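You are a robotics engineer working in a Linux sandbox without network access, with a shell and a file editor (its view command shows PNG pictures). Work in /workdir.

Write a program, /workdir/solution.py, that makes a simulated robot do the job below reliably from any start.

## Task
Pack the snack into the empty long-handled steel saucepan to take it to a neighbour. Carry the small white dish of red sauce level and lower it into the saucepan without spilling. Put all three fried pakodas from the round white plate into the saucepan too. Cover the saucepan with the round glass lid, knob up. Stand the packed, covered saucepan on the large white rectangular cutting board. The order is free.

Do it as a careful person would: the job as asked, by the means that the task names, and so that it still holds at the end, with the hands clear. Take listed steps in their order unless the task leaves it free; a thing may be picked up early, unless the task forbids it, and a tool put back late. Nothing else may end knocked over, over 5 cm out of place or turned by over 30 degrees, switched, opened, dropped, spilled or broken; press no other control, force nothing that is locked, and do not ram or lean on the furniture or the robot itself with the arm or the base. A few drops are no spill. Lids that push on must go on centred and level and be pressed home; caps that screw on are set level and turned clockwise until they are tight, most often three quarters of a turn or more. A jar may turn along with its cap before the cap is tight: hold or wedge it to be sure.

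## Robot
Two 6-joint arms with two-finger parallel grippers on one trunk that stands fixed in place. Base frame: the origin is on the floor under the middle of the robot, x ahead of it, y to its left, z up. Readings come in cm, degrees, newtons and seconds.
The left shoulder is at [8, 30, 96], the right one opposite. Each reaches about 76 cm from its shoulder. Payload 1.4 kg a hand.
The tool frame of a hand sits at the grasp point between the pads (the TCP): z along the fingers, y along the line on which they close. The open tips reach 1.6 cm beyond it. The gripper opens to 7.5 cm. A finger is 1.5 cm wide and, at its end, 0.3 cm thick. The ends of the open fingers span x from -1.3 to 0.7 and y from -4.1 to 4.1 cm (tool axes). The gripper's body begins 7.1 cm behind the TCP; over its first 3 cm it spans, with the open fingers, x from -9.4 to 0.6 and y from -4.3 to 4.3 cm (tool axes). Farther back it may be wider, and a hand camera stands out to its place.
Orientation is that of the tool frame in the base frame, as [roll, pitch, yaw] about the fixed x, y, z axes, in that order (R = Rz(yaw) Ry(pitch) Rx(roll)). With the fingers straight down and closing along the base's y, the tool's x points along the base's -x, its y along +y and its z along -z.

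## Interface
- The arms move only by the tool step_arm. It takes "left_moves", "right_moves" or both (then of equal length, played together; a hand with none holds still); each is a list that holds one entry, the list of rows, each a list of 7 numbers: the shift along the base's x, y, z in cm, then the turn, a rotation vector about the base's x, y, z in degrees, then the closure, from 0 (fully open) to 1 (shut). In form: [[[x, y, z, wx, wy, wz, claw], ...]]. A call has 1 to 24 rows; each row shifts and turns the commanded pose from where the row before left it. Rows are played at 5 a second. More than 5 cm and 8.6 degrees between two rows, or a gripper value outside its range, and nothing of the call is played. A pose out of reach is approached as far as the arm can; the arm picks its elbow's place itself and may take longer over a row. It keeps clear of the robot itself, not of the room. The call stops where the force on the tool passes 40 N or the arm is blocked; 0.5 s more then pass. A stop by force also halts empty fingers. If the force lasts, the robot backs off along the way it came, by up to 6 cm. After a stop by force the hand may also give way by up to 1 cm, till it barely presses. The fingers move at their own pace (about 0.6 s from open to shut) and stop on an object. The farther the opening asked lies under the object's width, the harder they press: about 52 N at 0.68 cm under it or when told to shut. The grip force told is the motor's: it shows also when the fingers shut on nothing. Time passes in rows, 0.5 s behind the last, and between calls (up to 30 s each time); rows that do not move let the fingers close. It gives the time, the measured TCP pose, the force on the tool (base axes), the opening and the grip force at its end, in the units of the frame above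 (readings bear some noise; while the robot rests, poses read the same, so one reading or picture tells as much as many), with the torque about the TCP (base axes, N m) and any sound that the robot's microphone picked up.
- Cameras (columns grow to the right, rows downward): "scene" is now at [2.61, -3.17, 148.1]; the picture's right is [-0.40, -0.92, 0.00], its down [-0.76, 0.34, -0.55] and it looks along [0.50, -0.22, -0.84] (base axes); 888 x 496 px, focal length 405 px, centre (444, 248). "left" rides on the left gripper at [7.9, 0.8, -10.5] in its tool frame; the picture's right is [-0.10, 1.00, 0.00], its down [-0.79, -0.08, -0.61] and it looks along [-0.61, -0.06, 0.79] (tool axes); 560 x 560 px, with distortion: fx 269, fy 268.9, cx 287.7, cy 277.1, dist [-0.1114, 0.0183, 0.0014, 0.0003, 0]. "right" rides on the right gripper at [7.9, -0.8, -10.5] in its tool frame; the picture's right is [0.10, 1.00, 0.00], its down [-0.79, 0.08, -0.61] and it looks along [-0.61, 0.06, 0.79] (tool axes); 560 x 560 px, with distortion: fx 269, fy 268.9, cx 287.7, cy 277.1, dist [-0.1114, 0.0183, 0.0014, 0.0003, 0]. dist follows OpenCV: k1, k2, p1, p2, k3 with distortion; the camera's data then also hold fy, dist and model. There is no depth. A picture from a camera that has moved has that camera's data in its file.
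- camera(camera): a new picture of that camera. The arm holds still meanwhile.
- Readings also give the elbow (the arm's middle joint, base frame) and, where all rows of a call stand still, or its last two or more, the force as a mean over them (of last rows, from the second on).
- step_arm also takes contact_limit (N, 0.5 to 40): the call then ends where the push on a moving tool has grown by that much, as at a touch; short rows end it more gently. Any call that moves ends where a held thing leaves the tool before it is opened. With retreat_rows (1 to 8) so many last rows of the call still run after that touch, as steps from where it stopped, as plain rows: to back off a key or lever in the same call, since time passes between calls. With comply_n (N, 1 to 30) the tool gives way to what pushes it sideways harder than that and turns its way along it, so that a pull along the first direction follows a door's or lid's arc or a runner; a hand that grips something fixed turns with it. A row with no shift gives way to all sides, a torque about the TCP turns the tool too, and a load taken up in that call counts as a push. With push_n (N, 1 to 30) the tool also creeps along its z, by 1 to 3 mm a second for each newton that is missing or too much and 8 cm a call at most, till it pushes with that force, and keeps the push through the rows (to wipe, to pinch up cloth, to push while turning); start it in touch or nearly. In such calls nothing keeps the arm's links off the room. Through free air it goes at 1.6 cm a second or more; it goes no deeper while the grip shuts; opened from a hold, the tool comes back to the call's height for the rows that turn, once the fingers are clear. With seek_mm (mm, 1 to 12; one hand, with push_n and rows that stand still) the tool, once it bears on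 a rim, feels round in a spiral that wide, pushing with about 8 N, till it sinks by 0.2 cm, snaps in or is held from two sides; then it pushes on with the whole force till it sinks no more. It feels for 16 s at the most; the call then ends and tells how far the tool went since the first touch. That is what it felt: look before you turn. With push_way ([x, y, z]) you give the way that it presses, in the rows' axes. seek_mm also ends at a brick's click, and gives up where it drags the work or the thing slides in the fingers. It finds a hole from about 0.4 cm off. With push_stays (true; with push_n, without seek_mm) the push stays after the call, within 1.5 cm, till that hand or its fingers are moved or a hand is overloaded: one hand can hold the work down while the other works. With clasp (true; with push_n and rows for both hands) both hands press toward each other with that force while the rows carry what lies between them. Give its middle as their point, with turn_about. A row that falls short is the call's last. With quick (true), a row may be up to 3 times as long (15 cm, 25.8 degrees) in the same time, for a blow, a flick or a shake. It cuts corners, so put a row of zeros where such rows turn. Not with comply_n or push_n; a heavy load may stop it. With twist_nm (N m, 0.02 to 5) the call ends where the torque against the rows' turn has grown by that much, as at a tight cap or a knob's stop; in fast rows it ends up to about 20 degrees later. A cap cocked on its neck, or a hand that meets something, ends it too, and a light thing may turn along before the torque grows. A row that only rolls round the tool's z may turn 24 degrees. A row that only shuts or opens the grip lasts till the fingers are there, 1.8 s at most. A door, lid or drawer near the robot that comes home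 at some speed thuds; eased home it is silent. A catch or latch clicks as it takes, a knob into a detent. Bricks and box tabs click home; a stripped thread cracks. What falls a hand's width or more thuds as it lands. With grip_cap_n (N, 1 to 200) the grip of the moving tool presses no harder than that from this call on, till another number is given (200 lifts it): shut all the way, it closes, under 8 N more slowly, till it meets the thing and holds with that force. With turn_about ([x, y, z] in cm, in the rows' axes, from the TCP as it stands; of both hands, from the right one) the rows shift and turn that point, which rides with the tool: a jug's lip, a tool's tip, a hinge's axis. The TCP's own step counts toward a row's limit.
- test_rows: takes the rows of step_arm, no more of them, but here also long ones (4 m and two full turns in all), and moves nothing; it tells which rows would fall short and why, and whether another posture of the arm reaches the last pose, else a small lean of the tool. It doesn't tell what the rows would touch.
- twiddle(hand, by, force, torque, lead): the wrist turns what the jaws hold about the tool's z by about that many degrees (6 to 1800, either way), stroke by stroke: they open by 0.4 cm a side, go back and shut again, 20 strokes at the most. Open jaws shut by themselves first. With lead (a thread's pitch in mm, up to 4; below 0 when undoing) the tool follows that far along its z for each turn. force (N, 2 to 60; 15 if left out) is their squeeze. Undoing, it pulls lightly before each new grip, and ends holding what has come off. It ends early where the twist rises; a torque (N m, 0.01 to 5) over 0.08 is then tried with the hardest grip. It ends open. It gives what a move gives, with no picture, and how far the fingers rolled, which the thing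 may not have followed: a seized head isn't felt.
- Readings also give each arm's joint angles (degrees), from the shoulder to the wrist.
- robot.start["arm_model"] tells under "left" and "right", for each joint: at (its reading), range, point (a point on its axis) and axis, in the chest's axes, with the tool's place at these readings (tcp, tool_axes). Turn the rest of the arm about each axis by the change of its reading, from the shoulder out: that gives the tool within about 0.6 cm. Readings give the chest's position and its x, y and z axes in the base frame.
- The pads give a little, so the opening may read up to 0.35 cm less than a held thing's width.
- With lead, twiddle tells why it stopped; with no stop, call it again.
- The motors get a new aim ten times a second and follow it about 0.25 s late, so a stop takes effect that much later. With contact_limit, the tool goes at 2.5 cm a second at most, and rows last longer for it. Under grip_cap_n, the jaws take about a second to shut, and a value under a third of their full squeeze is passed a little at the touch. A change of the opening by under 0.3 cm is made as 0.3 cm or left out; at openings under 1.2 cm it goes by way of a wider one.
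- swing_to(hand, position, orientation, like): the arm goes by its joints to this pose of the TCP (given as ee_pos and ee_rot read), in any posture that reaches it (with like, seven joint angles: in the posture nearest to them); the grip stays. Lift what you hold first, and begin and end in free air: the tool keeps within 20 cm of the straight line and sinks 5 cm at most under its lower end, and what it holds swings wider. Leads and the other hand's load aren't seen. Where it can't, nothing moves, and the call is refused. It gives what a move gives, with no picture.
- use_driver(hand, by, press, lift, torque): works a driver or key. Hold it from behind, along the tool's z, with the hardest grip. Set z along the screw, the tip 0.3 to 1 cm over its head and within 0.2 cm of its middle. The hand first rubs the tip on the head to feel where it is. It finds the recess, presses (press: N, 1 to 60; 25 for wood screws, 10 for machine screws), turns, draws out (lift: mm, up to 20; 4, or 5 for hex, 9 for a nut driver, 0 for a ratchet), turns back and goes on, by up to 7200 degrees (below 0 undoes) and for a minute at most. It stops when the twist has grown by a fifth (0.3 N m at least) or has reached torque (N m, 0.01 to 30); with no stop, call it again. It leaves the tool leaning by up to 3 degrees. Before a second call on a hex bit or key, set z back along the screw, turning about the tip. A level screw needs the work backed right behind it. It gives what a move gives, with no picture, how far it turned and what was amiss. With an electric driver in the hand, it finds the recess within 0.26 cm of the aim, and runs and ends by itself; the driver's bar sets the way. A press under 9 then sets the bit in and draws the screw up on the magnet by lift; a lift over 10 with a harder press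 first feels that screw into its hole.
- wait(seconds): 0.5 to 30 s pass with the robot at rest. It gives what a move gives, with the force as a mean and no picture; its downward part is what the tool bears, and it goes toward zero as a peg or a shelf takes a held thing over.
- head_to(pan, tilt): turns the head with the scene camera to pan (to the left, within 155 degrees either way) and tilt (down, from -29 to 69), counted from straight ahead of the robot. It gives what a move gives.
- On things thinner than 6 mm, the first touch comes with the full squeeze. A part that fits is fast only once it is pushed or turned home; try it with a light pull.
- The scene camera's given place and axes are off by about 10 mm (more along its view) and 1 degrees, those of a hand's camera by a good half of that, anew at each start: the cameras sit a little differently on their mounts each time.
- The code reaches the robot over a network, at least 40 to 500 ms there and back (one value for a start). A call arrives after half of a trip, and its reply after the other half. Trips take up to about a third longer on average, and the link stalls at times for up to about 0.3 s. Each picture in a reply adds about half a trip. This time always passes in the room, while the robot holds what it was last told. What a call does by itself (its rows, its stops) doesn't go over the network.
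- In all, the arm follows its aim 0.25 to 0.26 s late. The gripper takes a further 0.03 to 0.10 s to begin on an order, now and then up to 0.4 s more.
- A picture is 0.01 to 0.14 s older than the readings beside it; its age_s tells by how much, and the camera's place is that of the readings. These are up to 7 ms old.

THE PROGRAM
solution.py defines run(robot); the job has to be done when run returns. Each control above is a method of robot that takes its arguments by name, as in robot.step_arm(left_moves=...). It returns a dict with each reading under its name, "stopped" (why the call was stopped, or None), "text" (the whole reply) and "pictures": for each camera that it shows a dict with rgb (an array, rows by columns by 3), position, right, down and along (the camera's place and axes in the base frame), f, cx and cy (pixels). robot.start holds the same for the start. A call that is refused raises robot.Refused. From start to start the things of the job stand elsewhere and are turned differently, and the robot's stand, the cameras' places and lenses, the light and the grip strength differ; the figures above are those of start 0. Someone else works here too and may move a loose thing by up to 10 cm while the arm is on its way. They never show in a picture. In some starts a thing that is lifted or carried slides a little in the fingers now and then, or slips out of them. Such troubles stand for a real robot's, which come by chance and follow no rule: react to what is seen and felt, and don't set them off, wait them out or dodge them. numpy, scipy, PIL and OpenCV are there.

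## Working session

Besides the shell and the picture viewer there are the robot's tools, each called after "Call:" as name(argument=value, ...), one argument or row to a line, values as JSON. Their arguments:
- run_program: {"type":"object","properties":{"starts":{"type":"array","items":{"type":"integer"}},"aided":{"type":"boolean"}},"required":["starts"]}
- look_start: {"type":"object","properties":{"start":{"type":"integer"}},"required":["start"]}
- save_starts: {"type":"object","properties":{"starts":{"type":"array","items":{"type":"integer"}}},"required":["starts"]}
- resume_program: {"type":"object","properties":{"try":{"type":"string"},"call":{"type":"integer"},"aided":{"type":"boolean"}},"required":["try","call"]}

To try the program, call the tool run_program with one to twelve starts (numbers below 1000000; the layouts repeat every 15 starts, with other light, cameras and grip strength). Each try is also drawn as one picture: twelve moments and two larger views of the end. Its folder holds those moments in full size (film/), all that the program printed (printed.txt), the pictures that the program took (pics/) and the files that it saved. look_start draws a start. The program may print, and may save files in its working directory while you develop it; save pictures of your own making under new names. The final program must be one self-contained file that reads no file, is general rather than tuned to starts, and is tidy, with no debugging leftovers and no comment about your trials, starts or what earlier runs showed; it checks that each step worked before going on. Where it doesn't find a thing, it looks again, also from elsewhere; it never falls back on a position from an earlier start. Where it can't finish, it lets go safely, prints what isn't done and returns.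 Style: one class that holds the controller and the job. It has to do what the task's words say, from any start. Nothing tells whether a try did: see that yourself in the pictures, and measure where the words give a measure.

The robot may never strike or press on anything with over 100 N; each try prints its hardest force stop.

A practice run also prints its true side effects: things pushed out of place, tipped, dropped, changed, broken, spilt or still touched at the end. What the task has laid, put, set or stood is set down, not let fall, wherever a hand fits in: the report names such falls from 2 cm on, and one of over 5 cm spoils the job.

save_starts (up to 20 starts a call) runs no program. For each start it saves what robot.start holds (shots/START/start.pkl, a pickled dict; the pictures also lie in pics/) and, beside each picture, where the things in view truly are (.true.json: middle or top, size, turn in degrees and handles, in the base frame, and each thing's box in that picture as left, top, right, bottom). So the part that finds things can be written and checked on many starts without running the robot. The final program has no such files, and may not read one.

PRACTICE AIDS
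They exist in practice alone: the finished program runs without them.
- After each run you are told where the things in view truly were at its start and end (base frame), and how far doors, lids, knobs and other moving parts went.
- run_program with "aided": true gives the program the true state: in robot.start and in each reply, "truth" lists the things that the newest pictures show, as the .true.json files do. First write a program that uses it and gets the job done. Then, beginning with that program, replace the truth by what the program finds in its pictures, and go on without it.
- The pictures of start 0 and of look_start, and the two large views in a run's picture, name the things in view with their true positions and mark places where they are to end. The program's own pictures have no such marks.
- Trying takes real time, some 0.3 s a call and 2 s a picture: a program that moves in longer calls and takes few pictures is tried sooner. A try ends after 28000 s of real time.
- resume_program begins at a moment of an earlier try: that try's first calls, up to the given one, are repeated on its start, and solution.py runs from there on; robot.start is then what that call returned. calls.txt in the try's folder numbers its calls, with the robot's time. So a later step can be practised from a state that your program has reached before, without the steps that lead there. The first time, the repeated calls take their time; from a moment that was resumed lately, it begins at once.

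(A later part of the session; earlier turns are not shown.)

View /workdir/pics/m0.png

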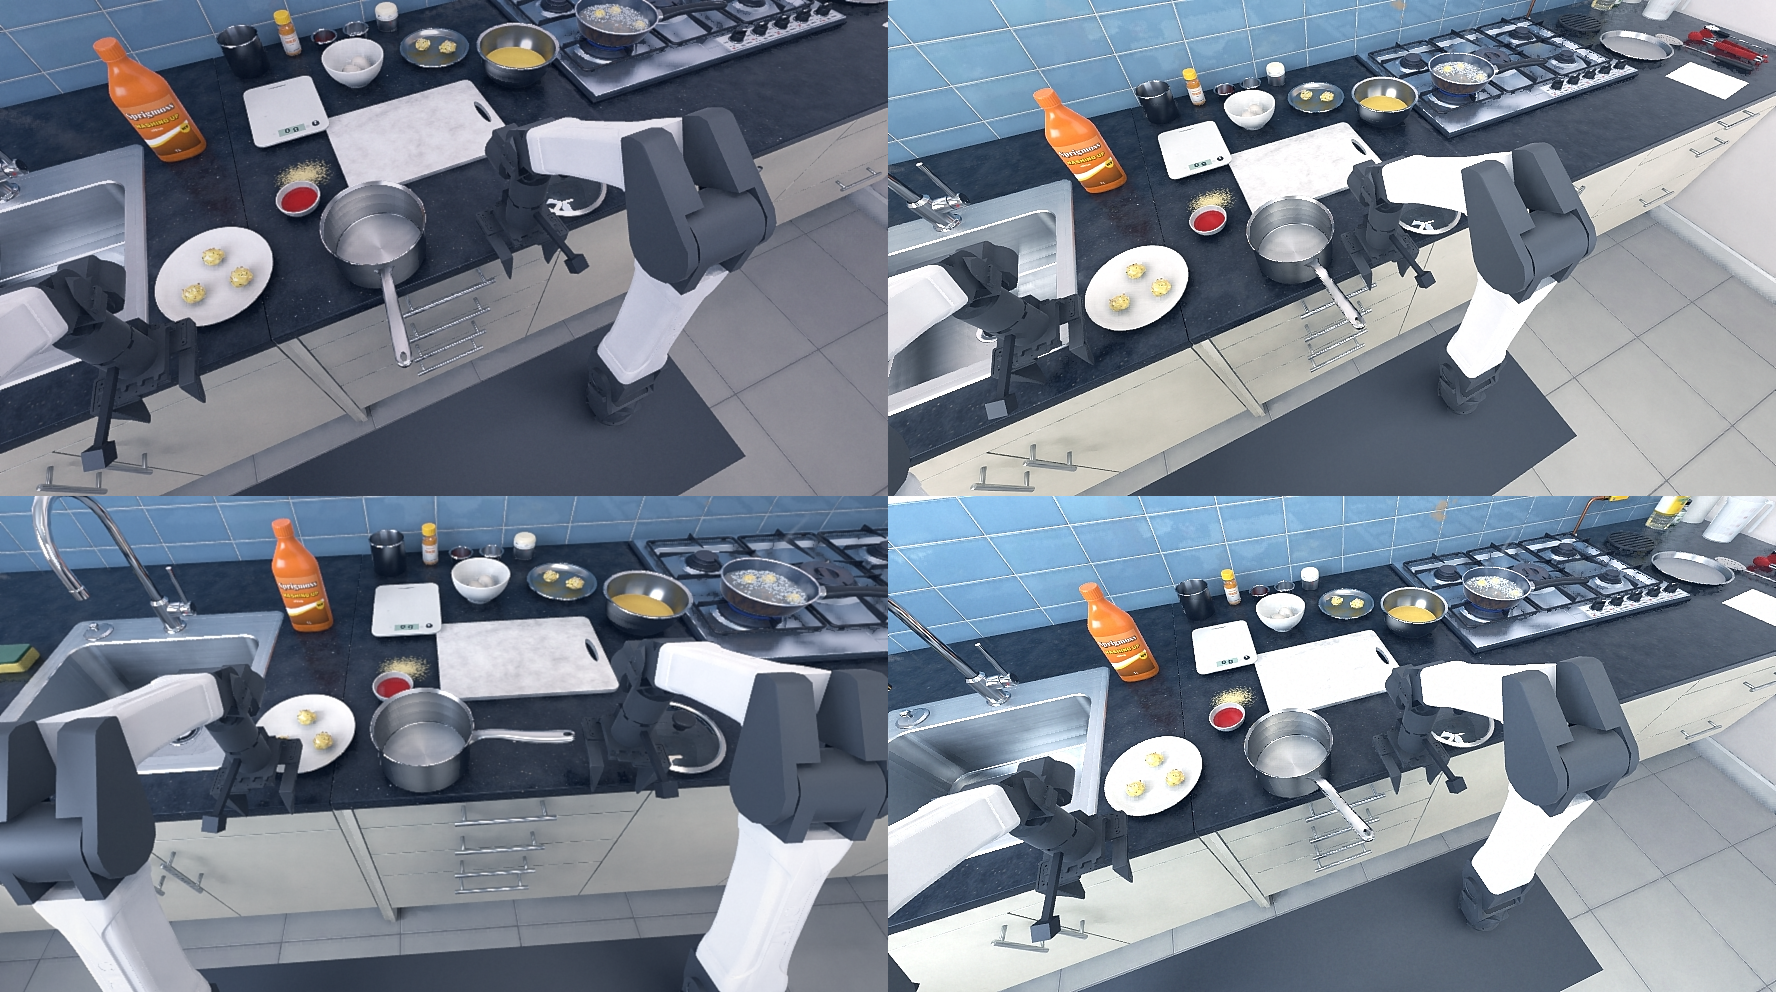

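View /workdir/pics/m1.png

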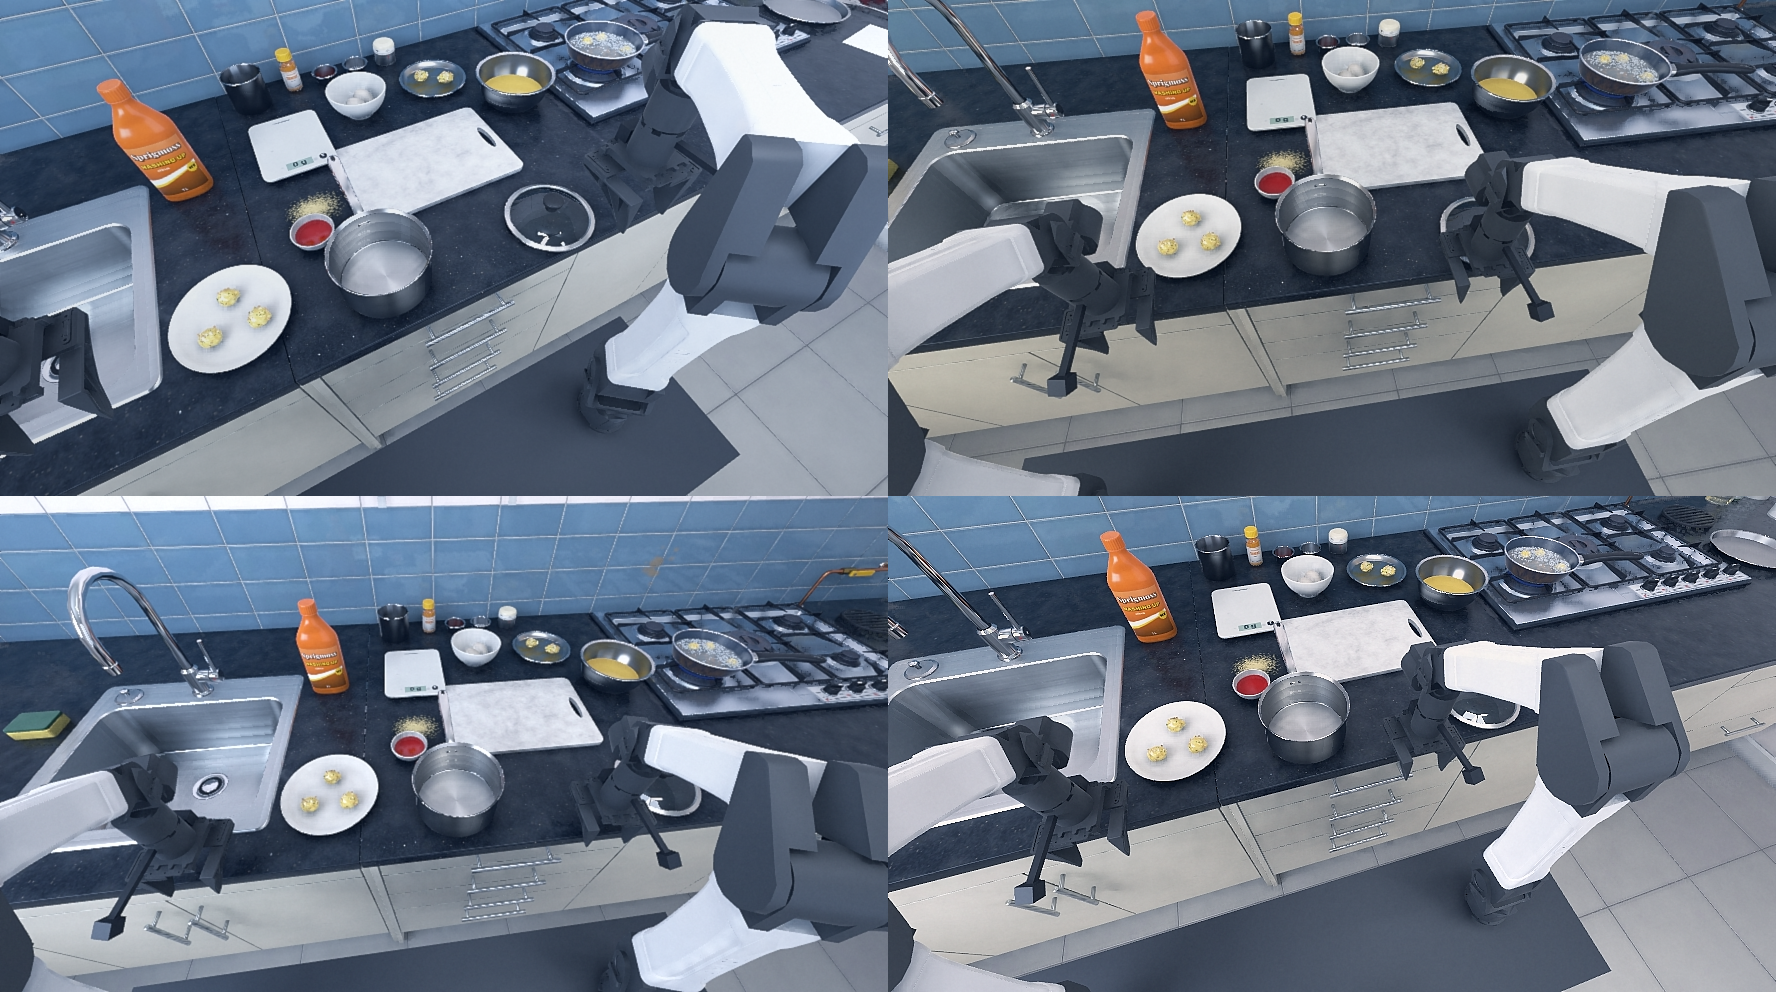

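View /workdir/pics/m2.png

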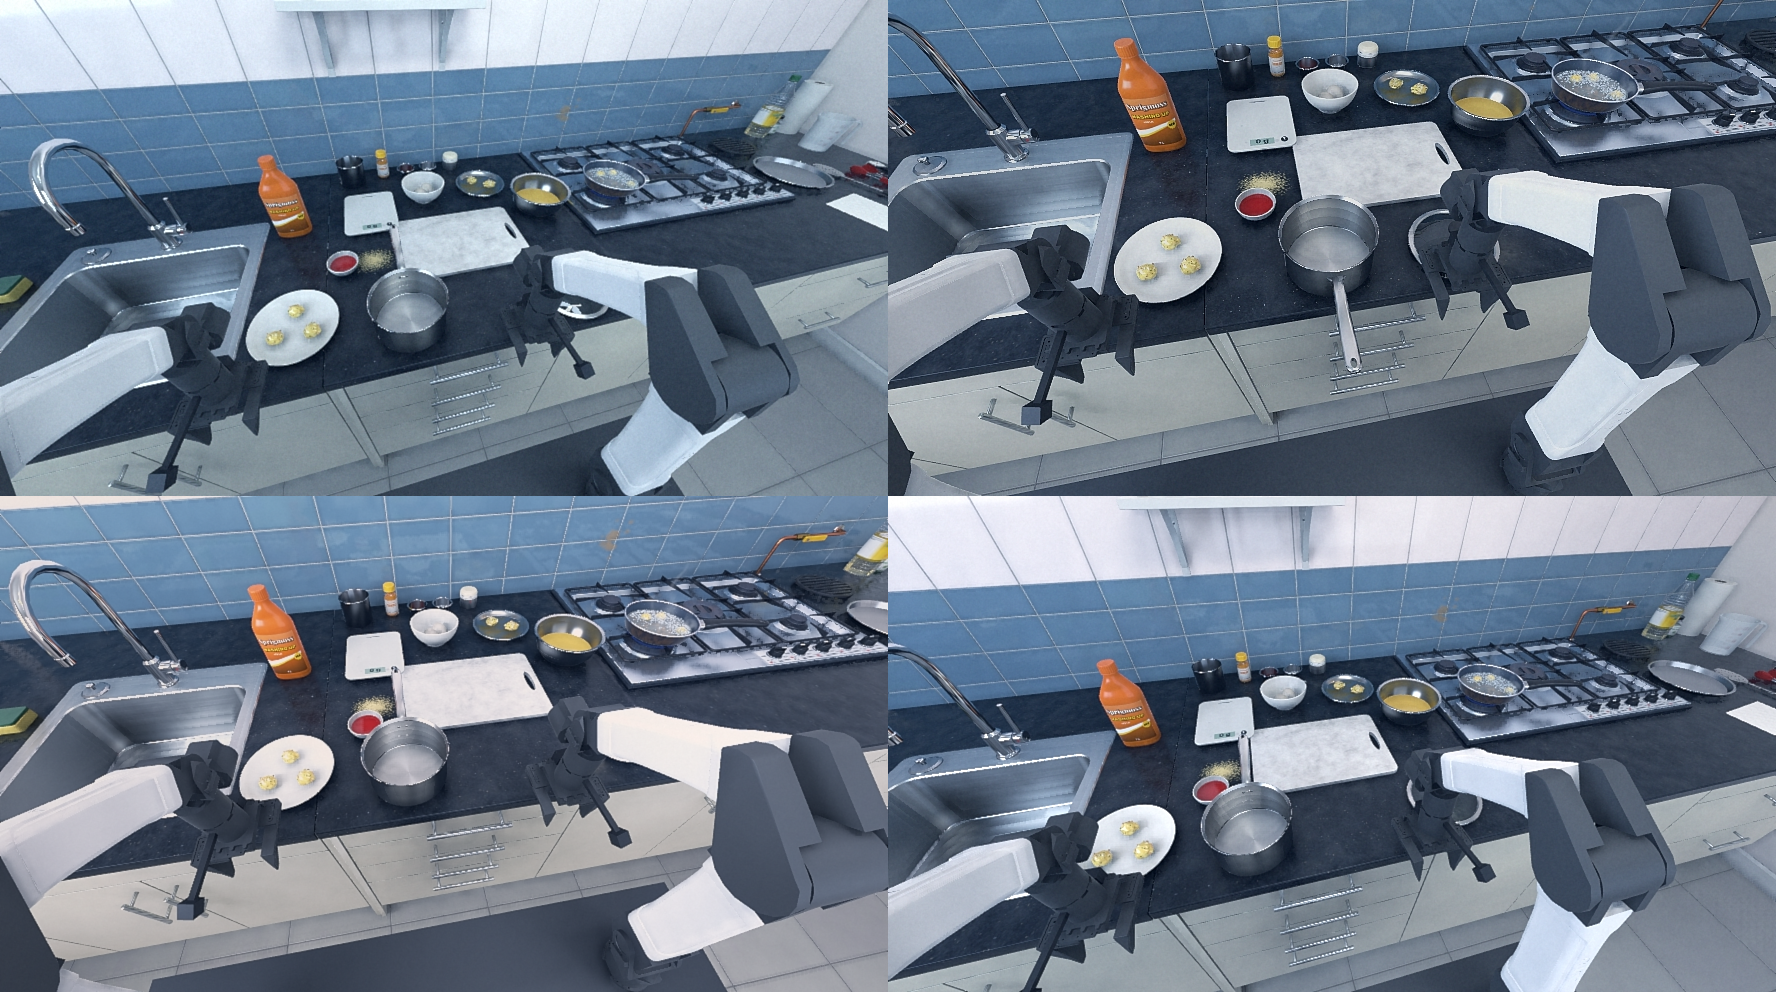

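View /workdir/pics/m3.png

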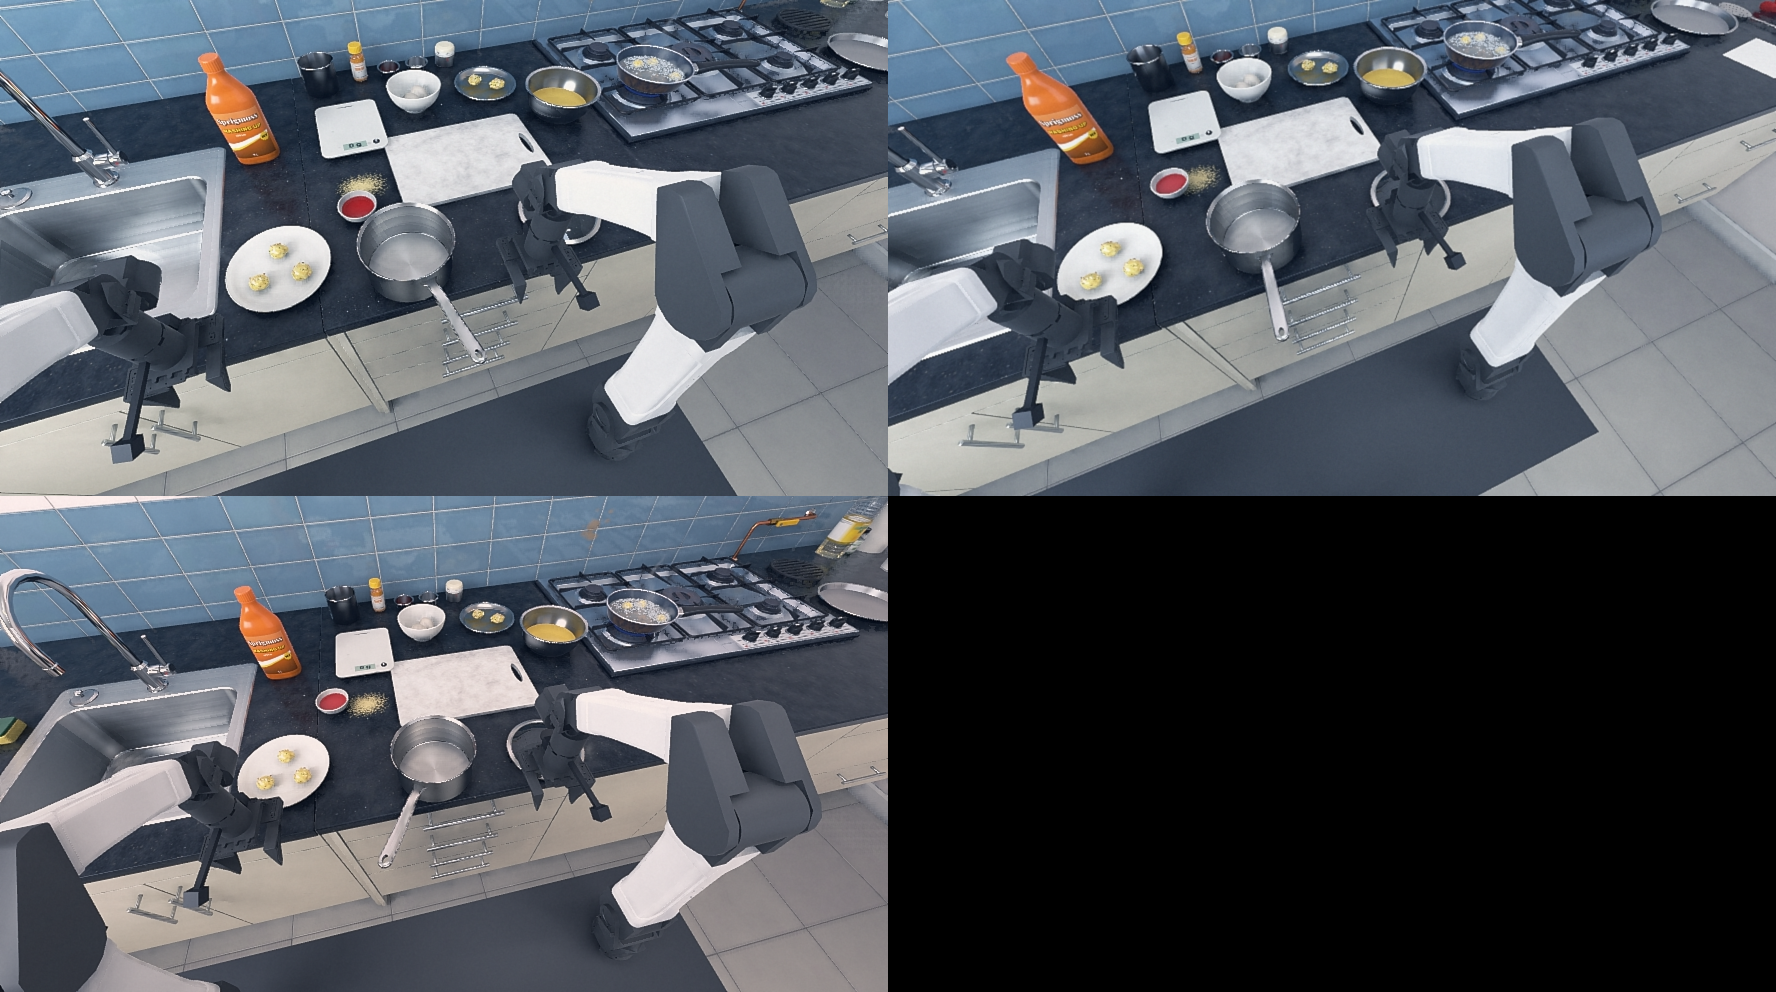

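```bash
mkdir -p /workdir/dev && cd /workdir/dev && cat > kin.py <<'EOF'
import numpy as np
from scipy.spatial.transform import Rotation as Rot
def rv(v): return Rot.from_rotvec(v).as_matrix()
def rpy(a): return Rot.from_euler('xyz',a,degrees=True).as_matrix()
class Arm:
    def __init__(s,m,chest=(0,0,96)):
        idx=[0,1,3,4,5,6]
        s.at=np.radians(np.array(m['at'])[idx]); s.rng=np.radians(np.array(m['range'])[idx])
        s.pt=np.array(m['point'])[idx]+chest; s.ax=np.array(m['axis'],float)[idx]
        s.ax/=np.linalg.norm(s.ax,axis=1)[:,None]
        s.p0=np.array(m['tcp'])+chest
        u,_,vt=np.linalg.svd(np.array(m['tool_axes']).T); s.R0=u@vt
    def fk(s,q,jac=False):
        R=np.eye(3);t=np.zeros(3);A=[];P=[]
        for a,p,d in zip(s.ax,s.pt,q-s.at):
            A.append(R@a);P.append(R@p+t)
            K=np.array([[0,-a[2],a[1]],[a[2],0,-a[0]],[-a[1],a[0],0]])
            Ri=np.eye(3)+np.sin(d)*K+(1-np.cos(d))*K@K
            t=t+R@(p-Ri@p);R=R@Ri
        p=R@s.p0+t;Rt=R@s.R0
        if jac:
            A=np.array(A);P=np.array(P)
            return p,Rt,np.vstack([np.cross(A,p-P).T,A.T]),P
        return p,Rt
    def ik(s,p,R,q=None):
        q=(s.at if q is None else q).copy()
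        for i in range(60):
            pp,RR,J,_=s.fk(q,True)
            e=np.r_[p-pp,20*Rot.from_matrix(R@RR.T).as_rotvec()]
            if np.linalg.norm(e)<0.01:break
            J=J.copy();J[3:]*=20
            d=np.linalg.solve(J.T@J+1.0*np.eye(6),J.T@e)
            d*=min(1,0.4/np.abs(d).max())
            q=np.clip(q+d,s.rng[:,0],s.rng[:,1])
        return q,np.linalg.norm(e)
DOWN=np.diag([-1.,1,-1])
def pose(az,tilt,roll):
    """fingers lean by tilt toward azimuth az; then rolled about them"""
    return rv([0,0,np.radians(az)])@rv([0,-np.radians(tilt),0])@rv([0,0,np.radians(roll)])@DOWN
EOF
python3 -c "
from kin import *
import pickle
s=pickle.load(open('../shots/0/start.pkl','rb'))
a=Arm(s['arm_model']['right'])
np.set_printoptions(precision=1,suppress=True)
for roll in [0,90,-90]:
  for z in [89,96,102,108]:
    out=[]
    for tilt in [0,10,20,30,40,50,60,70]:
        best=None;q=None;lo=None
        for x in np.arange(34,90,1.):
            q,e=a.ik(np.array([x,-30,z]),pose(0,tilt,roll),q)
            if e<0.05 and np.degrees(q[2])>25:
                best=x
                if lo is None: lo=x
        out.append((lo,best))
    print(roll,z,' '.join(f'{l:.0f}-{b:.0f}' if l else '-' for l,b in out))
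q,e=a.ik(np.array([52,-30,89.]),pose(0,0,0));print(np.degrees(q),e)
q,e=a.ik(np.array([70,-30,99.]),pose(0,60,0));print(np.degrees(q),e)
"
cd /workdir; cat > solution.py <<'EOF'
import numpy as np, pickle
def run(robot):
    print([m for m in dir(robot) if not m.startswith('_')])
    def show(t,r):
        print('---',t); print(r['text']); print('keys',[k for k in r], list(r.get('pictures',{})))
    r=robot.step_arm(left_moves=[[[0,0,4,0,0,0,0]]*4],right_moves=[[[0,0,4,0,0,0,0]]*4]); show('up',r)
    r=robot.step_arm(left_moves=[[[0,0,0,0,0,0,0]]*3],right_moves=[[[0,0,0,0,0,0,0]]*3]); show('still',r)
    r=robot.step_arm(left_moves=[[[0,0,0,0,0,0,0]]*3],right_moves=[[[0,0,0,0,0,0,0]]*3]); show('still',r)
    r=robot.test_rows(right_moves=[[[20,0,0,0,0,0,0],[20,0,0,0,0,0,0]]]); print(r)
    r=robot.step_arm(left_moves=[[[-2,4,0,0,0,6,0]]*6],right_moves=[[[-2,-4,0,0,0,-6,0]]*6]); show('out',r)
    r=robot.head_to(pan=-8,tilt=52); show('head',r)
    r=robot.camera(camera='scene'); show('cam',r)
    r=robot.wait(seconds=1); show('wait',r)
    r=robot.step_arm(left_moves=[[[0,0,0,0,0,0,1]]]); show('shut',r)
    r=robot.camera(camera='left'); 
    r=robot.step_arm(left_moves=[[[0,0,0,0,0,0,.5]]]); show('half',r)
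    r=robot.camera(camera='left'); 
EOF
```

```text
0 89 34-51 34-56 34-60 34-65 34-69 34-73 34-77 36-80
0 96 34-46 34-52 34-57 34-62 34-66 34-71 34-75 34-78
0 102 34-37 34-47 34-53 34-58 34-63 34-68 34-73 34-77
0 108 - - 34-46 34-53 34-59 34-64 34-69 34-74
90 89 34-56 34-60 34-64 34-69 34-73 34-76 35-79 39-81
90 96 34-50 34-57 34-62 34-66 34-71 34-75 34-78 34-81
90 102 34-41 34-52 34-58 34-63 34-68 34-72 34-76 34-79
90 108 - 34-37 34-53 34-59 34-64 34-69 34-74 34-77
-90 89 34-56 34-60 34-64 34-69 34-73 34-76 35-79 39-81
-90 96 34-50 34-57 34-62 34-66 34-71 34-75 34-78 34-81
-90 102 34-41 34-52 34-58 34-63 34-68 34-72 34-76 34-79
-90 108 - 34-37 34-52 34-59 34-64 34-69 34-74 34-77
[-0.  64.4 26.5 88.  90.  -0. ] 0.6185278241428372
[-0.  43.5 61.  15.5 90.  -0. ] 0.0007145194857355166
```

Call:
run_program(
  starts=[0],
  aided=true,
)

```text
start 0: the program ran to its end; ended at 12 s after 12 calls; force stops 0; side effects: none; picture: runs/002_start0/film.png
truly, at the start (base frame, cm): dip dish middle [62.0, 4.0, 88.5], turned -90.0 degrees; saucepan middle [37.2, -6.0, 91.9], turned 172.0 degrees; pakoda middle [49.0, 25.3, 88.9], turned -90.0 degrees; pakoda middle [49.0, 17.3, 88.8], turned -90.0 degrees; pakoda middle [55.5, 21.3, 88.9], turned -90.0 degrees; saucepan lid middle [45.6, -46.4, 89.9], turned -20.0 degrees; board top [72.0, -25.1, 88.1], turned -90.0 degrees; side plate middle [51.5, 21.3, 88.0], turned -90.0 degrees; top drawer middle [60.2, -17.0, 75.2], slid to 0.0 (shut 0.0, open 47.5); plastic board middle [72.0, -25.1, 87.5], turned -90.0 degrees; second drawer middle [60.2, -17.0, 61.4], slid to 0.0 (shut 0.0, open 47.5)
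truly, at the end (base frame, cm): dip dish middle [62.0, 4.0, 88.5], turned -90.0 degrees; saucepan middle [37.2, -6.0, 91.9], turned 172.0 degrees; pakoda middle [49.0, 25.3, 88.9], turned -90.0 degrees; pakoda middle [49.0, 17.3, 88.8], turned -90.0 degrees; pakoda middle [55.5, 21.3, 88.9], turned -90.0 degrees; saucepan lid middle [45.6, -46.4, 89.9], turned -20.0 degrees; board top [72.0, -25.1, 88.1], turned -90.0 degrees
truly, parts that move: top drawer slides from 0 (shut) to 475 (open) mm: 0 at the start, 0 to 0 on the way, 0 at the end; second drawer slides from 0 (shut) to 475 (open) mm: 0 at the start, 0 to 0 on the way, 0 at the end
12, 0.01, 0.03]
left_finger_gap: 0.0
left_grasp_force: 39.7
left_joint angles: [-58.2, 8.6, 0.0, 82.8, 87.5, 89.6, -22.5]
left_elbow: [9.1, 35.12, 122.12]
right_ee_pos: [18.53, -53.78, 103.27]
right_ee_rot: [180.0, 0.8, 143.8]
right_contact_force: [-0.5, 1.8, -1.7]
right_mean force: [-1.11, 2.37, -1.52]
right_moment: [0.01, 0.0, -0.07]
right_finger_gap: 7.49
right_grasp_force: 0.1
right_joint angles: [-58.8, 8.6, 0.0, 83.2, 87.6, 89.7, -22.6]
right_elbow: [9.11, -35.11, 122.1]
left joints allow a turn about the tool's z of: [0.0, 0.0]
chest position: [0.03, 0.02, 96.0]
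chest axes: [[1.0, 0.0, 0.0], [0.0, 1.0, 0.0], [0.0, 0.0, 1.0]]
head pan, tilt: [-8.1, 52.0]
keys ['stopped', 'text', 'time_s', 'left_ee_pos', 'left_ee_rot', 'left_contact_force', 'left_mean force', 'left_moment', 'left_finger_gap', 'left_grasp_force', 'left_joint angles', 'left_elbow', 'right_ee_pos', 'right_ee_rot', 'right_contact_force', 'right_mean force', 'right_moment', 'right_finger_gap', 'right_grasp_force', 'right_joint angles', 'right_elbow', "left joints allow a turn about the tool's z of", 'chest position', 'chest axes', 'head pan, tilt', 'truth', 'pictures'] []
--- half
time_s: 12.0
left_ee_pos: [18.92, 53.77, 103.38]
left_ee_rot: [180.0, 1.2, -144.3]
left_contact_force: [-1.2, -3.5, -2.1]
left_mean force: [-1.38, -3.54, -2.56]
left_moment: [0.08, -0.03, 0.04]
left_finger_gap: 3.79
left_grasp_force: 0.0
left_joint angles: [-58.2, 8.6, 0.0, 82.7, 87.5, 89.6, -22.5]
left_elbow: [9.2, 35.08, 122.1]
right_ee_pos: [18.53, -53.78, 103.27]
right_ee_rot: [180.0, 0.8, 143.8]
right_contact_force: [-1.6, 2.0, -1.6]
right_mean force: [-0.89, 2.02, -1.74]
right_moment: [-0.01, 0.04, 0.0]
right_finger_gap: 7.49
right_grasp_force: 0.1
right_joint angles: [-58.8, 8.6, 0.0, 83.1, 87.6, 89.7, -22.6]
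right_elbow: [9.11, -35.11, 122.1]
left joints allow a turn about the tool's z of: [0.0, 0.0]
chest position: [0.03, 0.02, 96.0]
chest axes: [[1.0, 0.0, 0.0], [0.0, 1.0, 0.0], [0.0, 0.0, 1.0]]
head pan, tilt: [-8.1, 52.0]
keys ['stopped', 'text', 'time_s', 'left_ee_pos', 'left_ee_rot', 'left_contact_force', 'left_mean force', 'left_moment', 'left_finger_gap', 'left_grasp_force', 'left_joint angles', 'left_elbow', 'right_ee_pos', 'right_ee_rot', 'right_contact_force', 'right_mean force', 'right_moment', 'right_finger_gap', 'right_grasp_force', 'right_joint angles', 'right_elbow', "left joints allow a turn about the tool's z of", 'chest position', 'chest axes', 'head pan, tilt', 'truth', 'pictures'] []
```

```bash
cd /workdir; ls -R runs | head -40; cat runs/002_start0/calls.txt; grep -v -e '^keys' -e chest -e elbow -e moment -e grasp_f runs/002_start0/printed.txt | head -120
```

```text
runs:
002_start0

runs/002_start0:
calls.txt
film
film.png
pics
printed.txt
solution.py

runs/002_start0/film:
00_0s.png
01_0s.png
02_6s.png
03_6s.png
04_6s.png
05_6s.png
06_8s.png
07_8s.png
08_8s.png
09_8s.png
10_12s.png
11_12s.png

runs/002_start0/pics:
000_left.json
000_left.png
000_right.json
000_right.png
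000_scene.json
000_scene.png
008_scene.json
008_scene.png
011_left.json
011_left.png
013_left.json
013_left.png
1 1.5 s step_arm
2 2.7 s step_arm
3 4.0 s step_arm
4 4.1 s test_rows
5 6.1 s step_arm
6 7.4 s head_to
7 7.6 s camera
8 9.4 s wait
9 10.7 s step_arm
10 10.8 s camera
11 12.0 s step_arm
12 12.1 s camera
['Refused', 'start']
--- up
time_s: 1.5
left_ee_pos: [30.78, 29.76, 103.4]
left_ee_rot: [-179.6, 0.6, 179.5]
left_contact_force: [-3.1, -0.3, -4.2]
left_finger_gap: 7.49
left_joint angles: [0.3, 4.9, 0.0, 87.0, 87.5, 89.5, -0.2]
left hand out of reach, approached as far as the arm can: row 4 (row 4: joint 4 at its end (1 is at the shoulder); short by 1.1 cm and 0.0 degrees)
right_ee_pos: [30.64, -30.03, 103.24]
right_ee_rot: [179.7, -0.1, 179.9]
right_contact_force: [-5.3, -0.4, -3.4]
right_finger_gap: 7.49
right_joint angles: [-0.2, 5.1, 0.0, 87.3, 87.7, 89.7, -0.1]
right hand out of reach, approached as far as the arm can: row 4 (row 4: joint 4 at its end (1 is at the shoulder); short by 1.0 cm and 0.0 degrees)
left joints allow a turn about the tool's z of: [120.0, -120.0]
right joints allow a turn about the tool's z of: [120.0, -120.0]
head pan, tilt: [-23.8, 56.6]
--- still
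time_s: 2.7
left_ee_pos: [30.8, 29.75, 103.41]
left_ee_rot: [-179.6, 0.7, 179.4]
left_contact_force: [-2.0, 0.1, -3.1]
left_mean force: [-2.4, -0.21, -2.25]
left_finger_gap: 7.49
left_joint angles: [0.3, 4.9, 0.0, 87.0, 87.4, 89.5, -0.2]
right_ee_pos: [30.66, -30.0, 103.27]
right_ee_rot: [179.7, 0.0, 179.9]
right_contact_force: [-1.9, -0.9, -1.5]
right_mean force: [-2.32, -0.42, -2.55]
right_finger_gap: 7.49
right_joint angles: [-0.2, 5.0, 0.0, 87.3, 87.7, 89.7, -0.1]
left joints allow a turn about the tool's z of: [120.0, -120.0]
right joints allow a turn about the tool's z of: [120.0, -120.0]
head pan, tilt: [-23.8, 56.6]
--- still
time_s: 4.0
left_ee_pos: [30.8, 29.75, 103.41]
left_ee_rot: [-179.6, 0.7, 179.4]
left_contact_force: [-1.2, -0.7, -1.2]
left_mean force: [-0.86, -0.34, -1.35]
left_finger_gap: 7.49
left_joint angles: [0.3, 4.9, 0.0, 87.0, 87.4, 89.6, -0.2]
right_ee_pos: [30.67, -30.0, 103.28]
right_ee_rot: [179.7, 0.0, 179.9]
right_contact_force: [-2.5, -0.7, -1.6]
right_mean force: [-2.41, -0.74, -2.61]
right_finger_gap: 7.49
right_joint angles: [-0.2, 5.0, 0.0, 87.3, 87.7, 89.7, -0.1]
left joints allow a turn about the tool's z of: [120.0, -120.0]
right joints allow a turn about the tool's z of: [120.0, -120.0]
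head pan, tilt: [-23.8, 56.6]
{'stopped': None, 'text': 'right hand would fall short: row 1, 2 (row 1: joint 4 at its end (1 is at the shoulder); short by 18.0 cm and 0.0 degrees; no clear posture reaches the last pose from here)', 'right hand would fall short': 'row 1, 2 (row 1: joint 4 at its end (1 is at the shoulder); short by 18.0 cm and 0.0 degrees; no clear posture reaches the last pose from here)', 'truth': [{'name': 'dip dish', 'centre': [62.0, 4.0, 88.5], 'size': [8.5, 8.3, 3.0], 'yaw': -90.0, 'tilt': 0, 'foot_top_z': [87.0, 90.0]}, {'name': 'saucepan', 'centre': [37.2, -6.0, 91.9], 'size': [34.4, 17.8, 9.7], 'yaw': 172.0, 'tilt': 0, 'foot_top_z': [87.0, 96.7], 'handles': [[26.3, -4.5, 95.5]]}, {'name': 'pakoda', 'centre': [49.0, 25.3, 88.9], 'size': [3.7, 3.2, 2.5], 'yaw': -90.0, 'tilt': 0, 'foot_top_z': [87.6, 90.1]}, {'name': 'pakoda', 'centre': [49.0, 17.3, 88.8], 'size': [3.8, 3.3, 2.3], 'yaw': -90.0, 'tilt': 0, 'foot_top_z': [87.6, 90.0]}, {'name': 'pakoda', 'centre': [55.5, 21.3, 88.9], 'size': [3.6, 3.1, 2.5], 'yaw': -90.0, 'tilt': 0, 'foot_top_z': [87.6, 90.1]}, {'name': 'saucepan lid', 'centre': [45.6, -46.4, 89.9], 'size': [18.0, 18.0, 5.8], 'yaw': -20.0, 'tilt': 0, 'foot_top_z': [87.0, 92.8], 'handles': [[45.6, -46.4, 92.2]]}, {'name': 'board', 'top': [72.0, -25.1, 88.1], 'size': [35.0, 23.4], 'yaw': -90.0}, {'name': 'side plate', 'centre': [51.5, 21.3, 88.0], 'size': [20.0, 19.7, 2.0], 'yaw': -90.0, 'tilt': 0, 'foot_top_z': [87.0, 89.0]}, {'name': 'top drawer', 'centre': [60.2, -17.0, 75.2], 'handles': [[35.7, -17.0, 76.9]], 'moves': 'slides', 'axis': [-1.0, 0.0, 0.0], 'now': 0.0, 'shut_open': [0.0, 47.5]}, {'name': 'plastic board', 'centre': [72.0, -25.1, 87.5], 'size': [38.0, 26.0, 1.1], 'yaw': -90.0, 'tilt': 0, 'foot_top_z': [87.0, 88.1]}], 'pictures':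 {}}
--- out
time_s: 6.1
left_ee_pos: [18.89, 53.64, 103.37]
left_ee_rot: [-180.0, 1.1, -144.4]
left_contact_force: [2.1, 0.4, -0.6]
left_finger_gap: 7.49
left_joint angles: [-58.1, 8.4, 0.0, 83.1, 87.4, 89.6, -22.5]
right_ee_pos: [18.57, -53.74, 103.27]
right_ee_rot: [180.0, 0.7, 143.9]
right_contact_force: [0.3, -0.2, -0.2]
right_finger_gap: 7.49
right_joint angles: [-58.7, 8.5, 0.0, 83.2, 87.6, 89.7, -22.6]
left joints allow a turn about the tool's z of: [0.0, 0.0]
right joints allow a turn about the tool's z of: [0.0, 0.0]
head pan, tilt: [-23.8, 56.6]
--- head
time_s: 7.4
left_ee_pos: [18.9, 53.63, 103.37]
left_ee_rot: [-180.0, 1.1, -144.4]
left_contact_force: [-1.3, -2.9, -2.5]
left_finger_gap: 7.49
left_joint angles: [-58.0, 8.4, 0.0, 83.1, 87.5, 89.6, -22.5]
right_ee_pos: [18.53, -53.77, 103.27]
right_ee_rot: [180.0, 0.8, 143.8]
right_contact_force: [0.0, 1.9, -1.8]
right_finger_gap: 7.49
right_joint angles: [-58.8, 8.6, 0.0, 83.2, 87.6, 89.7, -22.6]
head pan, tilt: [-8.1, 52.0]
--- cam
taken
--- wait
time_s: 9.4
left_ee_pos: [18.9, 53.64, 103.37]
left_ee_rot: [-180.0, 1.1, -144.4]
left_contact_force: [-1.4, -2.6, -2.0]
left_mean force: [-1.05, -2.28, -1.74]
left_finger_gap: 7.49
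left_joint angles: [-58.0, 8.4, 0.0, 83.1, 87.5, 89.6, -22.5]
right_ee_pos: [18.53, -53.78, 103.27]
right_ee_rot: [180.0, 0.8, 143.8]
right_contact_force: [-2.0, 2.1, -1.2]
right_mean force: [-0.97, 1.97, -1.73]
right_finger_gap: 7.49
right_joint angles: [-58.8, 8.6, 0.0, 83.2, 87.6, 89.7, -22.6]
head pan, tilt: [-8.1, 52.0]
--- shut
time_s: 10.7
left_ee_pos: [18.9, 53.76, 103.37]
left_ee_rot: [180.0, 1.2, -144.3]
left_contact_force: [-0.7, -1.8, -1.5]
left_mean force: [-1.03, -2.97, -2.13]
left_finger_gap: 0.0
left_joint angles: [-58.2, 8.6, 0.0, 82.8, 87.5, 89.6, -22.5]
right_ee_pos: [18.53, -53.78, 103.27]
right_ee_rot: [180.0, 0.8, 143.8]
right_contact_force: [-0.5, 1.8, -1.7]
right_mean force: [-1.11, 2.37, -1.52]
right_finger_gap: 7.49
right_joint angles: [-58.8, 8.6, 0.0, 83.2, 87.6, 89.7, -22.6]
left joints allow a turn about the tool's z of: [0.0, 0.0]
head pan, tilt: [-8.1, 52.0]
--- half
time_s: 12.0
left_ee_pos: [18.92, 53.77, 103.38]
left_ee_rot: [180.0, 1.2, -144.3]
left_contact_force: [-1.2, -3.5, -2.1]
left_mean force: [-1.38, -3.54, -2.56]
```

```bash
cd /workdir/dev && cat > base.py <<'EOF'
import pickle
class Base:
    def __init__(s,robot):
        s.robot=robot; s.r=robot.start; s.log=[]; s.truth=robot.start.get('truth')
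        s.arm={h:Arm(robot.start['arm_model'][h]) for h in ('left','right')}
        s.claw={'left':0.,'right':0.}
    def now(s,h):
        return np.array(s.r[h+'_ee_pos'],float),rpy(s.r[h+'_ee_rot'])
    def q(s,h): return np.radians(np.array(s.r[h+'_joint angles'])[[0,1,3,4,5,6]])
    def rows(s,h,rows,**kw):
        for i in range(0,len(rows),24):
            s.r=s.robot.step_arm(**{h+'_moves':[[list(map(float,r)) for r in rows[i:i+24]]]},**kw)
            for l in s.r['text'].split('\n'):
                if 'reach' in l or 'sound' in l or 'heard' in l: print('   !',l)
            if s.r['stopped']: print('   STOP',s.r['stopped']); break
        return s.r
    def go(s,h,p,R=None,step=3,turn=6,fix=0,**kw):
        for it in range(fix+1):
            p0,R0=s.now(h); R=R0 if R is None else R
            d=np.array(p,float)-p0; w=np.degrees(Rot.from_matrix(R@R0.T).as_rotvec())
            n=int(max(1,np.ceil(np.linalg.norm(d)/step),np.ceil(np.linalg.norm(w)/turn)))
            s.rows(h,[[*(d/n),*(w/n),s.claw[h]]]*n+[[0]*6+[s.claw[h]]],**kw)
            if s.r['stopped']: break
        p0,R0=s.now(h)
        print(h,'go',np.round(p,1),'err',np.round(p0-p,2),np.round(np.degrees(Rot.from_matrix(R0@R.T).as_rotvec()),1),'F',s.r[h+'_contact_force'],'M',s.r[h+'_moment'],'gap',s.r[h+'_finger_gap'],'t',s.r['time_s'])
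    def grip(s,h,c,n=2,**kw):
        s.claw[h]=c; s.rows(h,[[0]*6+[c]]*n,**kw)
        print(h,'grip',c,'gap',s.r[h+'_finger_gap'],'force',s.r[h+'_grasp_force'],'F',s.r.get(h+'_mean force'),'M',s.r[h+'_moment'])
    def pic(s,c,tag=''):
        r=s.robot.camera(camera=c); p=r['pictures'][c]
        s.truth=r.get('truth')
        s.log.append(dict(tag=tag,cam=c,pic=p,read={k:v for k,v in s.r.items() if k not in('pictures','truth')},truth=s.truth))
        return p
    def save(s):
        pickle.dump(dict(start=s.robot.start,log=s.log),open('log.pkl','wb'))
    def az(s,h,p):
        return np.degrees(np.arctan2(p[1]-(30 if h=='left' else -30),p[0]-6))
    def thing(s,name,tr=None):
        return [t for t in (tr or s.truth) if t['name']==name]
    def tell(s,*names):
        for t in s.truth or []:
            if t['name'] in names: print('   truth',t['name'],t['centre'],'yaw',t['yaw'],'tilt',t['tilt'],t['foot_top_z'])
def run(robot):
    b=Base(robot)
    try: main(b)
    finally: b.save()
EOF
cat > e1.py <<'EOF'
def main(b):
    L,Rr='left','right'
    b.go(L,[30,30,100],pose(0,15,0)); b.go(Rr,[30,-30,100],pose(0,15,0))
    b.go(Rr,[20,-54,104],pose(-60,20,0))
    b.r=b.robot.head_to(pan=0,tilt=55)
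    b.pic('scene')
    b.go(L,[46,24,104],pose(-8,20,0),fix=1); b.pic(L,'plate'); b.pic('scene')
    b.go(L,[49,22,97],pose(-8,20,0),fix=1); b.pic(L,'plate')
    b.go(L,[56,9,102],pose(-22,35,0),fix=1); b.pic(L,'dish'); b.pic('scene')
    b.go(L,[59,7,95],pose(-22,40,0),fix=1); b.pic(L,'dish')
    b.go(L,[62,6,93.5],pose(-22,60,0),fix=1); b.pic(L,'dish');b.pic('scene')
    b.go(L,[56,9,104],pose(-22,40,0))
    b.go(L,[56,9,104],pose(-22,40,90),fix=1); b.pic(L,'dish');b.pic('scene')
    b.go(L,[56,9,104],pose(-22,40,0))
    b.go(L,[56,9,104],pose(-22,40,-90),fix=1); b.pic(L,'dish');b.pic('scene')
    b.go(L,[46,-5,106],pose(-40,30,0),fix=1); b.pic(L,'pan');b.pic('scene')
    b.go(L,[30,40,104],pose(20,20,0))
    b.go(Rr,[42,-34,106],pose(-5,20,0),fix=1); b.pic(Rr,'lid');b.pic('scene')
    b.go(Rr,[45,-34,98],pose(-5,30,0),fix=1); b.pic(Rr,'lid')
    b.go(Rr,[36,-34,94],pose(-5,55,0),fix=1); b.pic(Rr,'lid');b.pic('scene')
    b.go(Rr,[36,-30,104],pose(20,50,0))
    b.go(Rr,[46,-12,106],pose(25,25,0),fix=1); b.pic(Rr,'pan');b.pic('scene')
    b.go(Rr,[64,-20,106],pose(10,50,0),fix=1); b.pic(Rr,'board');b.pic('scene')
EOF
cat > mk.sh <<'EOF'
#!/bin/bash
cd /workdir/dev; cat kin.py base.py "$@" > ../solution.py
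EOF
chmod +x mk.sh; ./mk.sh e1.py
```

```text
(no output)
```

Call:
run_program(
  starts=[9],
  aided=true,
)

```text
start 9: the program ran to its end; ended at 82 s after 58 calls; force stops 0; side effects: none; picture: runs/003_start9/film.png
truly, at the start (base frame, cm): dip dish middle [62.0, 4.0, 88.5], turned -90.0 degrees; saucepan middle [38.2, -8.6, 91.9], turned 178.0 degrees; pakoda middle [49.0, 25.3, 88.9], turned -90.0 degrees; pakoda middle [49.0, 17.3, 88.8], turned -90.0 degrees; pakoda middle [55.5, 21.3, 88.9], turned -90.0 degrees; saucepan lid middle [45.6, -34.1, 89.9], turned -104.0 degrees; board top [72.0, -25.1, 88.1], turned -90.0 degrees; side plate middle [51.5, 21.3, 88.0], turned -90.0 degrees; top drawer middle [60.2, -17.0, 75.2], slid to 0.0 (shut 0.0, open 47.5); plastic board middle [72.0, -25.1, 87.5], turned -90.0 degrees; second drawer middle [60.2, -17.0, 61.4], slid to 0.0 (shut 0.0, open 47.5)
truly, at the end (base frame, cm): dip dish middle [62.0, 4.0, 88.5], turned -90.0 degrees; saucepan middle [38.2, -8.6, 91.9], turned 178.0 degrees; pakoda middle [49.0, 25.3, 88.9], turned -90.0 degrees; pakoda middle [49.0, 17.3, 88.8], turned -90.0 degrees; pakoda middle [55.5, 21.3, 88.9], turned -90.0 degrees; saucepan lid middle [45.6, -34.1, 89.9], turned -104.0 degrees; board top [72.0, -25.1, 88.1], turned -90.0 degrees; plastic board middle [72.0, -25.1, 87.5], turned -90.0 degrees; kitchen scale tare button middle [83.4, -4.4, 88.9], slid to -0.0 (shut 0.0, open 0.2); top drawer middle [60.2, -17.0, 75.2], slid to 0.0 (shut 0.0, open 47.5); side plate middle [51.5, 21.3, 88.0], turned -90.0 degrees; egg middle [96.5, -17.4, 89.8], turned 150.0 degrees; egg bowl middle [98.0, -18.5, 90.4], turned -90.0 degrees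; egg middle [99.2, -20.4, 89.7], turned -29.0 degrees; kitchen scale middle [92.0, 1.1, 87.9], turned -90.0 degrees; batter bowl middle [83.0, -56.0, 91.1], turned -90.0 degrees
truly, parts that move: top drawer slides from 0 (shut) to 475 (open) mm: 0 at the start, 0 to 0 on the way, 0 at the end; second drawer slides from 0 (shut) to 475 (open) mm: 0 at the start, 0 to 0 on the way, 0 at the end; kitchen scale tare button slides from 0 (shut) to 2 (open) mm: -0 at the start, -0 to -0 on the way, -0 at the end
1] gap 7.52 t 3.6
right go [ 20 -54 104] err [-0.08  0.26  0.27] [-0.8 -0.2  0.2] F [-0.8, 2.8, -1.8] M [-0.02, 0.01, 0.06] gap 7.52 t 6.9
left go [ 46  24 104] err [ 0.06 -0.01  0.14] [-0.1 -0.4 -0. ] F [2.1, -0.1, 1.6] M [-0.01, 0.02, 0.01] gap 7.52 t 12.4
left go [49 22 97] err [ 0.01 -0.08 -0.11] [-0.3 -0.1  0.1] F [1.4, 0.1, 2.5] M [-0.03, 0.03, -0.02] gap 7.52 t 16.4
left go [ 56   9 102] err [ 0.05  0.1  -0.02] [0.3 0.2 0.1] F [-7.4, 2.7, -2.9] M [-0.01, -0.05, 0.06] gap 7.52 t 20.4
left go [59  7 95] err [-0.02 -0.14  0.  ] [ 0.  -0.1 -0.4] F [0.5, 0.2, 1.9] M [0.02, 0.02, -0.02] gap 7.52 t 24.3
left go [62.   6.  93.5] err [-0.03  0.01 -0.15] [ 0.3 -0.  -0.1] F [4.5, -2.8, -0.9] M [0.01, 0.07, 0.03] gap 7.52 t 28.0
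left go [ 56   9 104] err [ 0.03 -0.14  1.65] [-0.6 -1.7 -0.2] F [-1.0, 0.1, 0.2] M [0.03, -0.01, 0.03] gap 7.52 t 31.1
left go [ 56   9 104] err [ 0.04  0.12 -0.12] [-0.3  0.3 -0. ] F [6.9, -2.2, 1.5] M [0.04, 0.07, -0.09] gap 7.52 t 36.6
left go [ 56   9 104] err [-0.01  0.2   1.2 ] [-1.2 -0.3 -0.2] F [-5.2, 3.2, -3.3] M [-0.07, -0.05, -0.03] gap 7.52 t 41.9
left go [ 56   9 104] err [-0.06  0.   -0.56] [ 0.3  0.4 -0.1] F [1.3, -0.2, -1.8] M [-0.02, 0.07, 0.05] gap 7.52 t 47.4
   ! left hand out of reach, approached as far as the arm can: row 8 (row 8: the arm can't take that pose from this posture; short by 1.4 cm and 6.0 degrees)
   ! left hand out of reach, approached as far as the arm can: row 1 (row 1: the arm can't take that pose from this posture; short by 1.2 cm and 5.0 degrees)
left go [ 46  -5 106] err [4.49 6.57 0.1 ] [ 18.2 -16.1 -25.3] F [2.8, -3.0, 1.5] M [0.11, 0.04, 0.03] gap 7.52 t 51.9
left go [ 30  40 104] err [-0.01 -0.1  -0.29] [-0.2 -0.3  0.1] F [0.4, -0.5, 0.7] M [0.02, 0.0, 0.02] gap 7.52 t 57.2
right go [ 42 -34 106] err [ 0.04 -0.07  0.02] [-0.1 -0.1 -0.1] F [-4.9, -1.0, -3.0] M [-0.05, -0.09, -0.07] gap 7.52 t 61.5
right go [ 45 -34  98] err [-0.04  0.08 -0.27] [0.2 0.3 0.1] F [3.5, -1.1, 1.0] M [0.01, 0.07, 0.05] gap 7.52 t 65.5
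right go [ 36 -34  94] err [-0.01  0.07  0.2 ] [ 0.1 -0.4 -0. ] F [-0.4, 0.8, 0.7] M [0.0, 0.07, -0.01] gap 7.52 t 69.3
right go [ 36 -30 104] err [-0.16 -0.04 -0.3 ] [-0.  -0.  -0.2] F [-2.5, 0.1, -2.0] M [0.03, 0.03, 0.01] gap 7.52 t 72.4
right go [ 46 -12 106] err [ 0.1  -0.04  0.13] [ 0.1 -0.1 -0.2] F [-4.0, -2.3, -3.7] M [0.05, -0.07, 0.06] gap 7.52 t 76.1
right go [ 64 -20 106] err [ 0.01 -0.02  0.36] [-0.1 -0.2 -0.3] F [-8.1, -1.3, -2.8] M [0.03, -0.08, 0.01] gap 7.52 t 80.9
```

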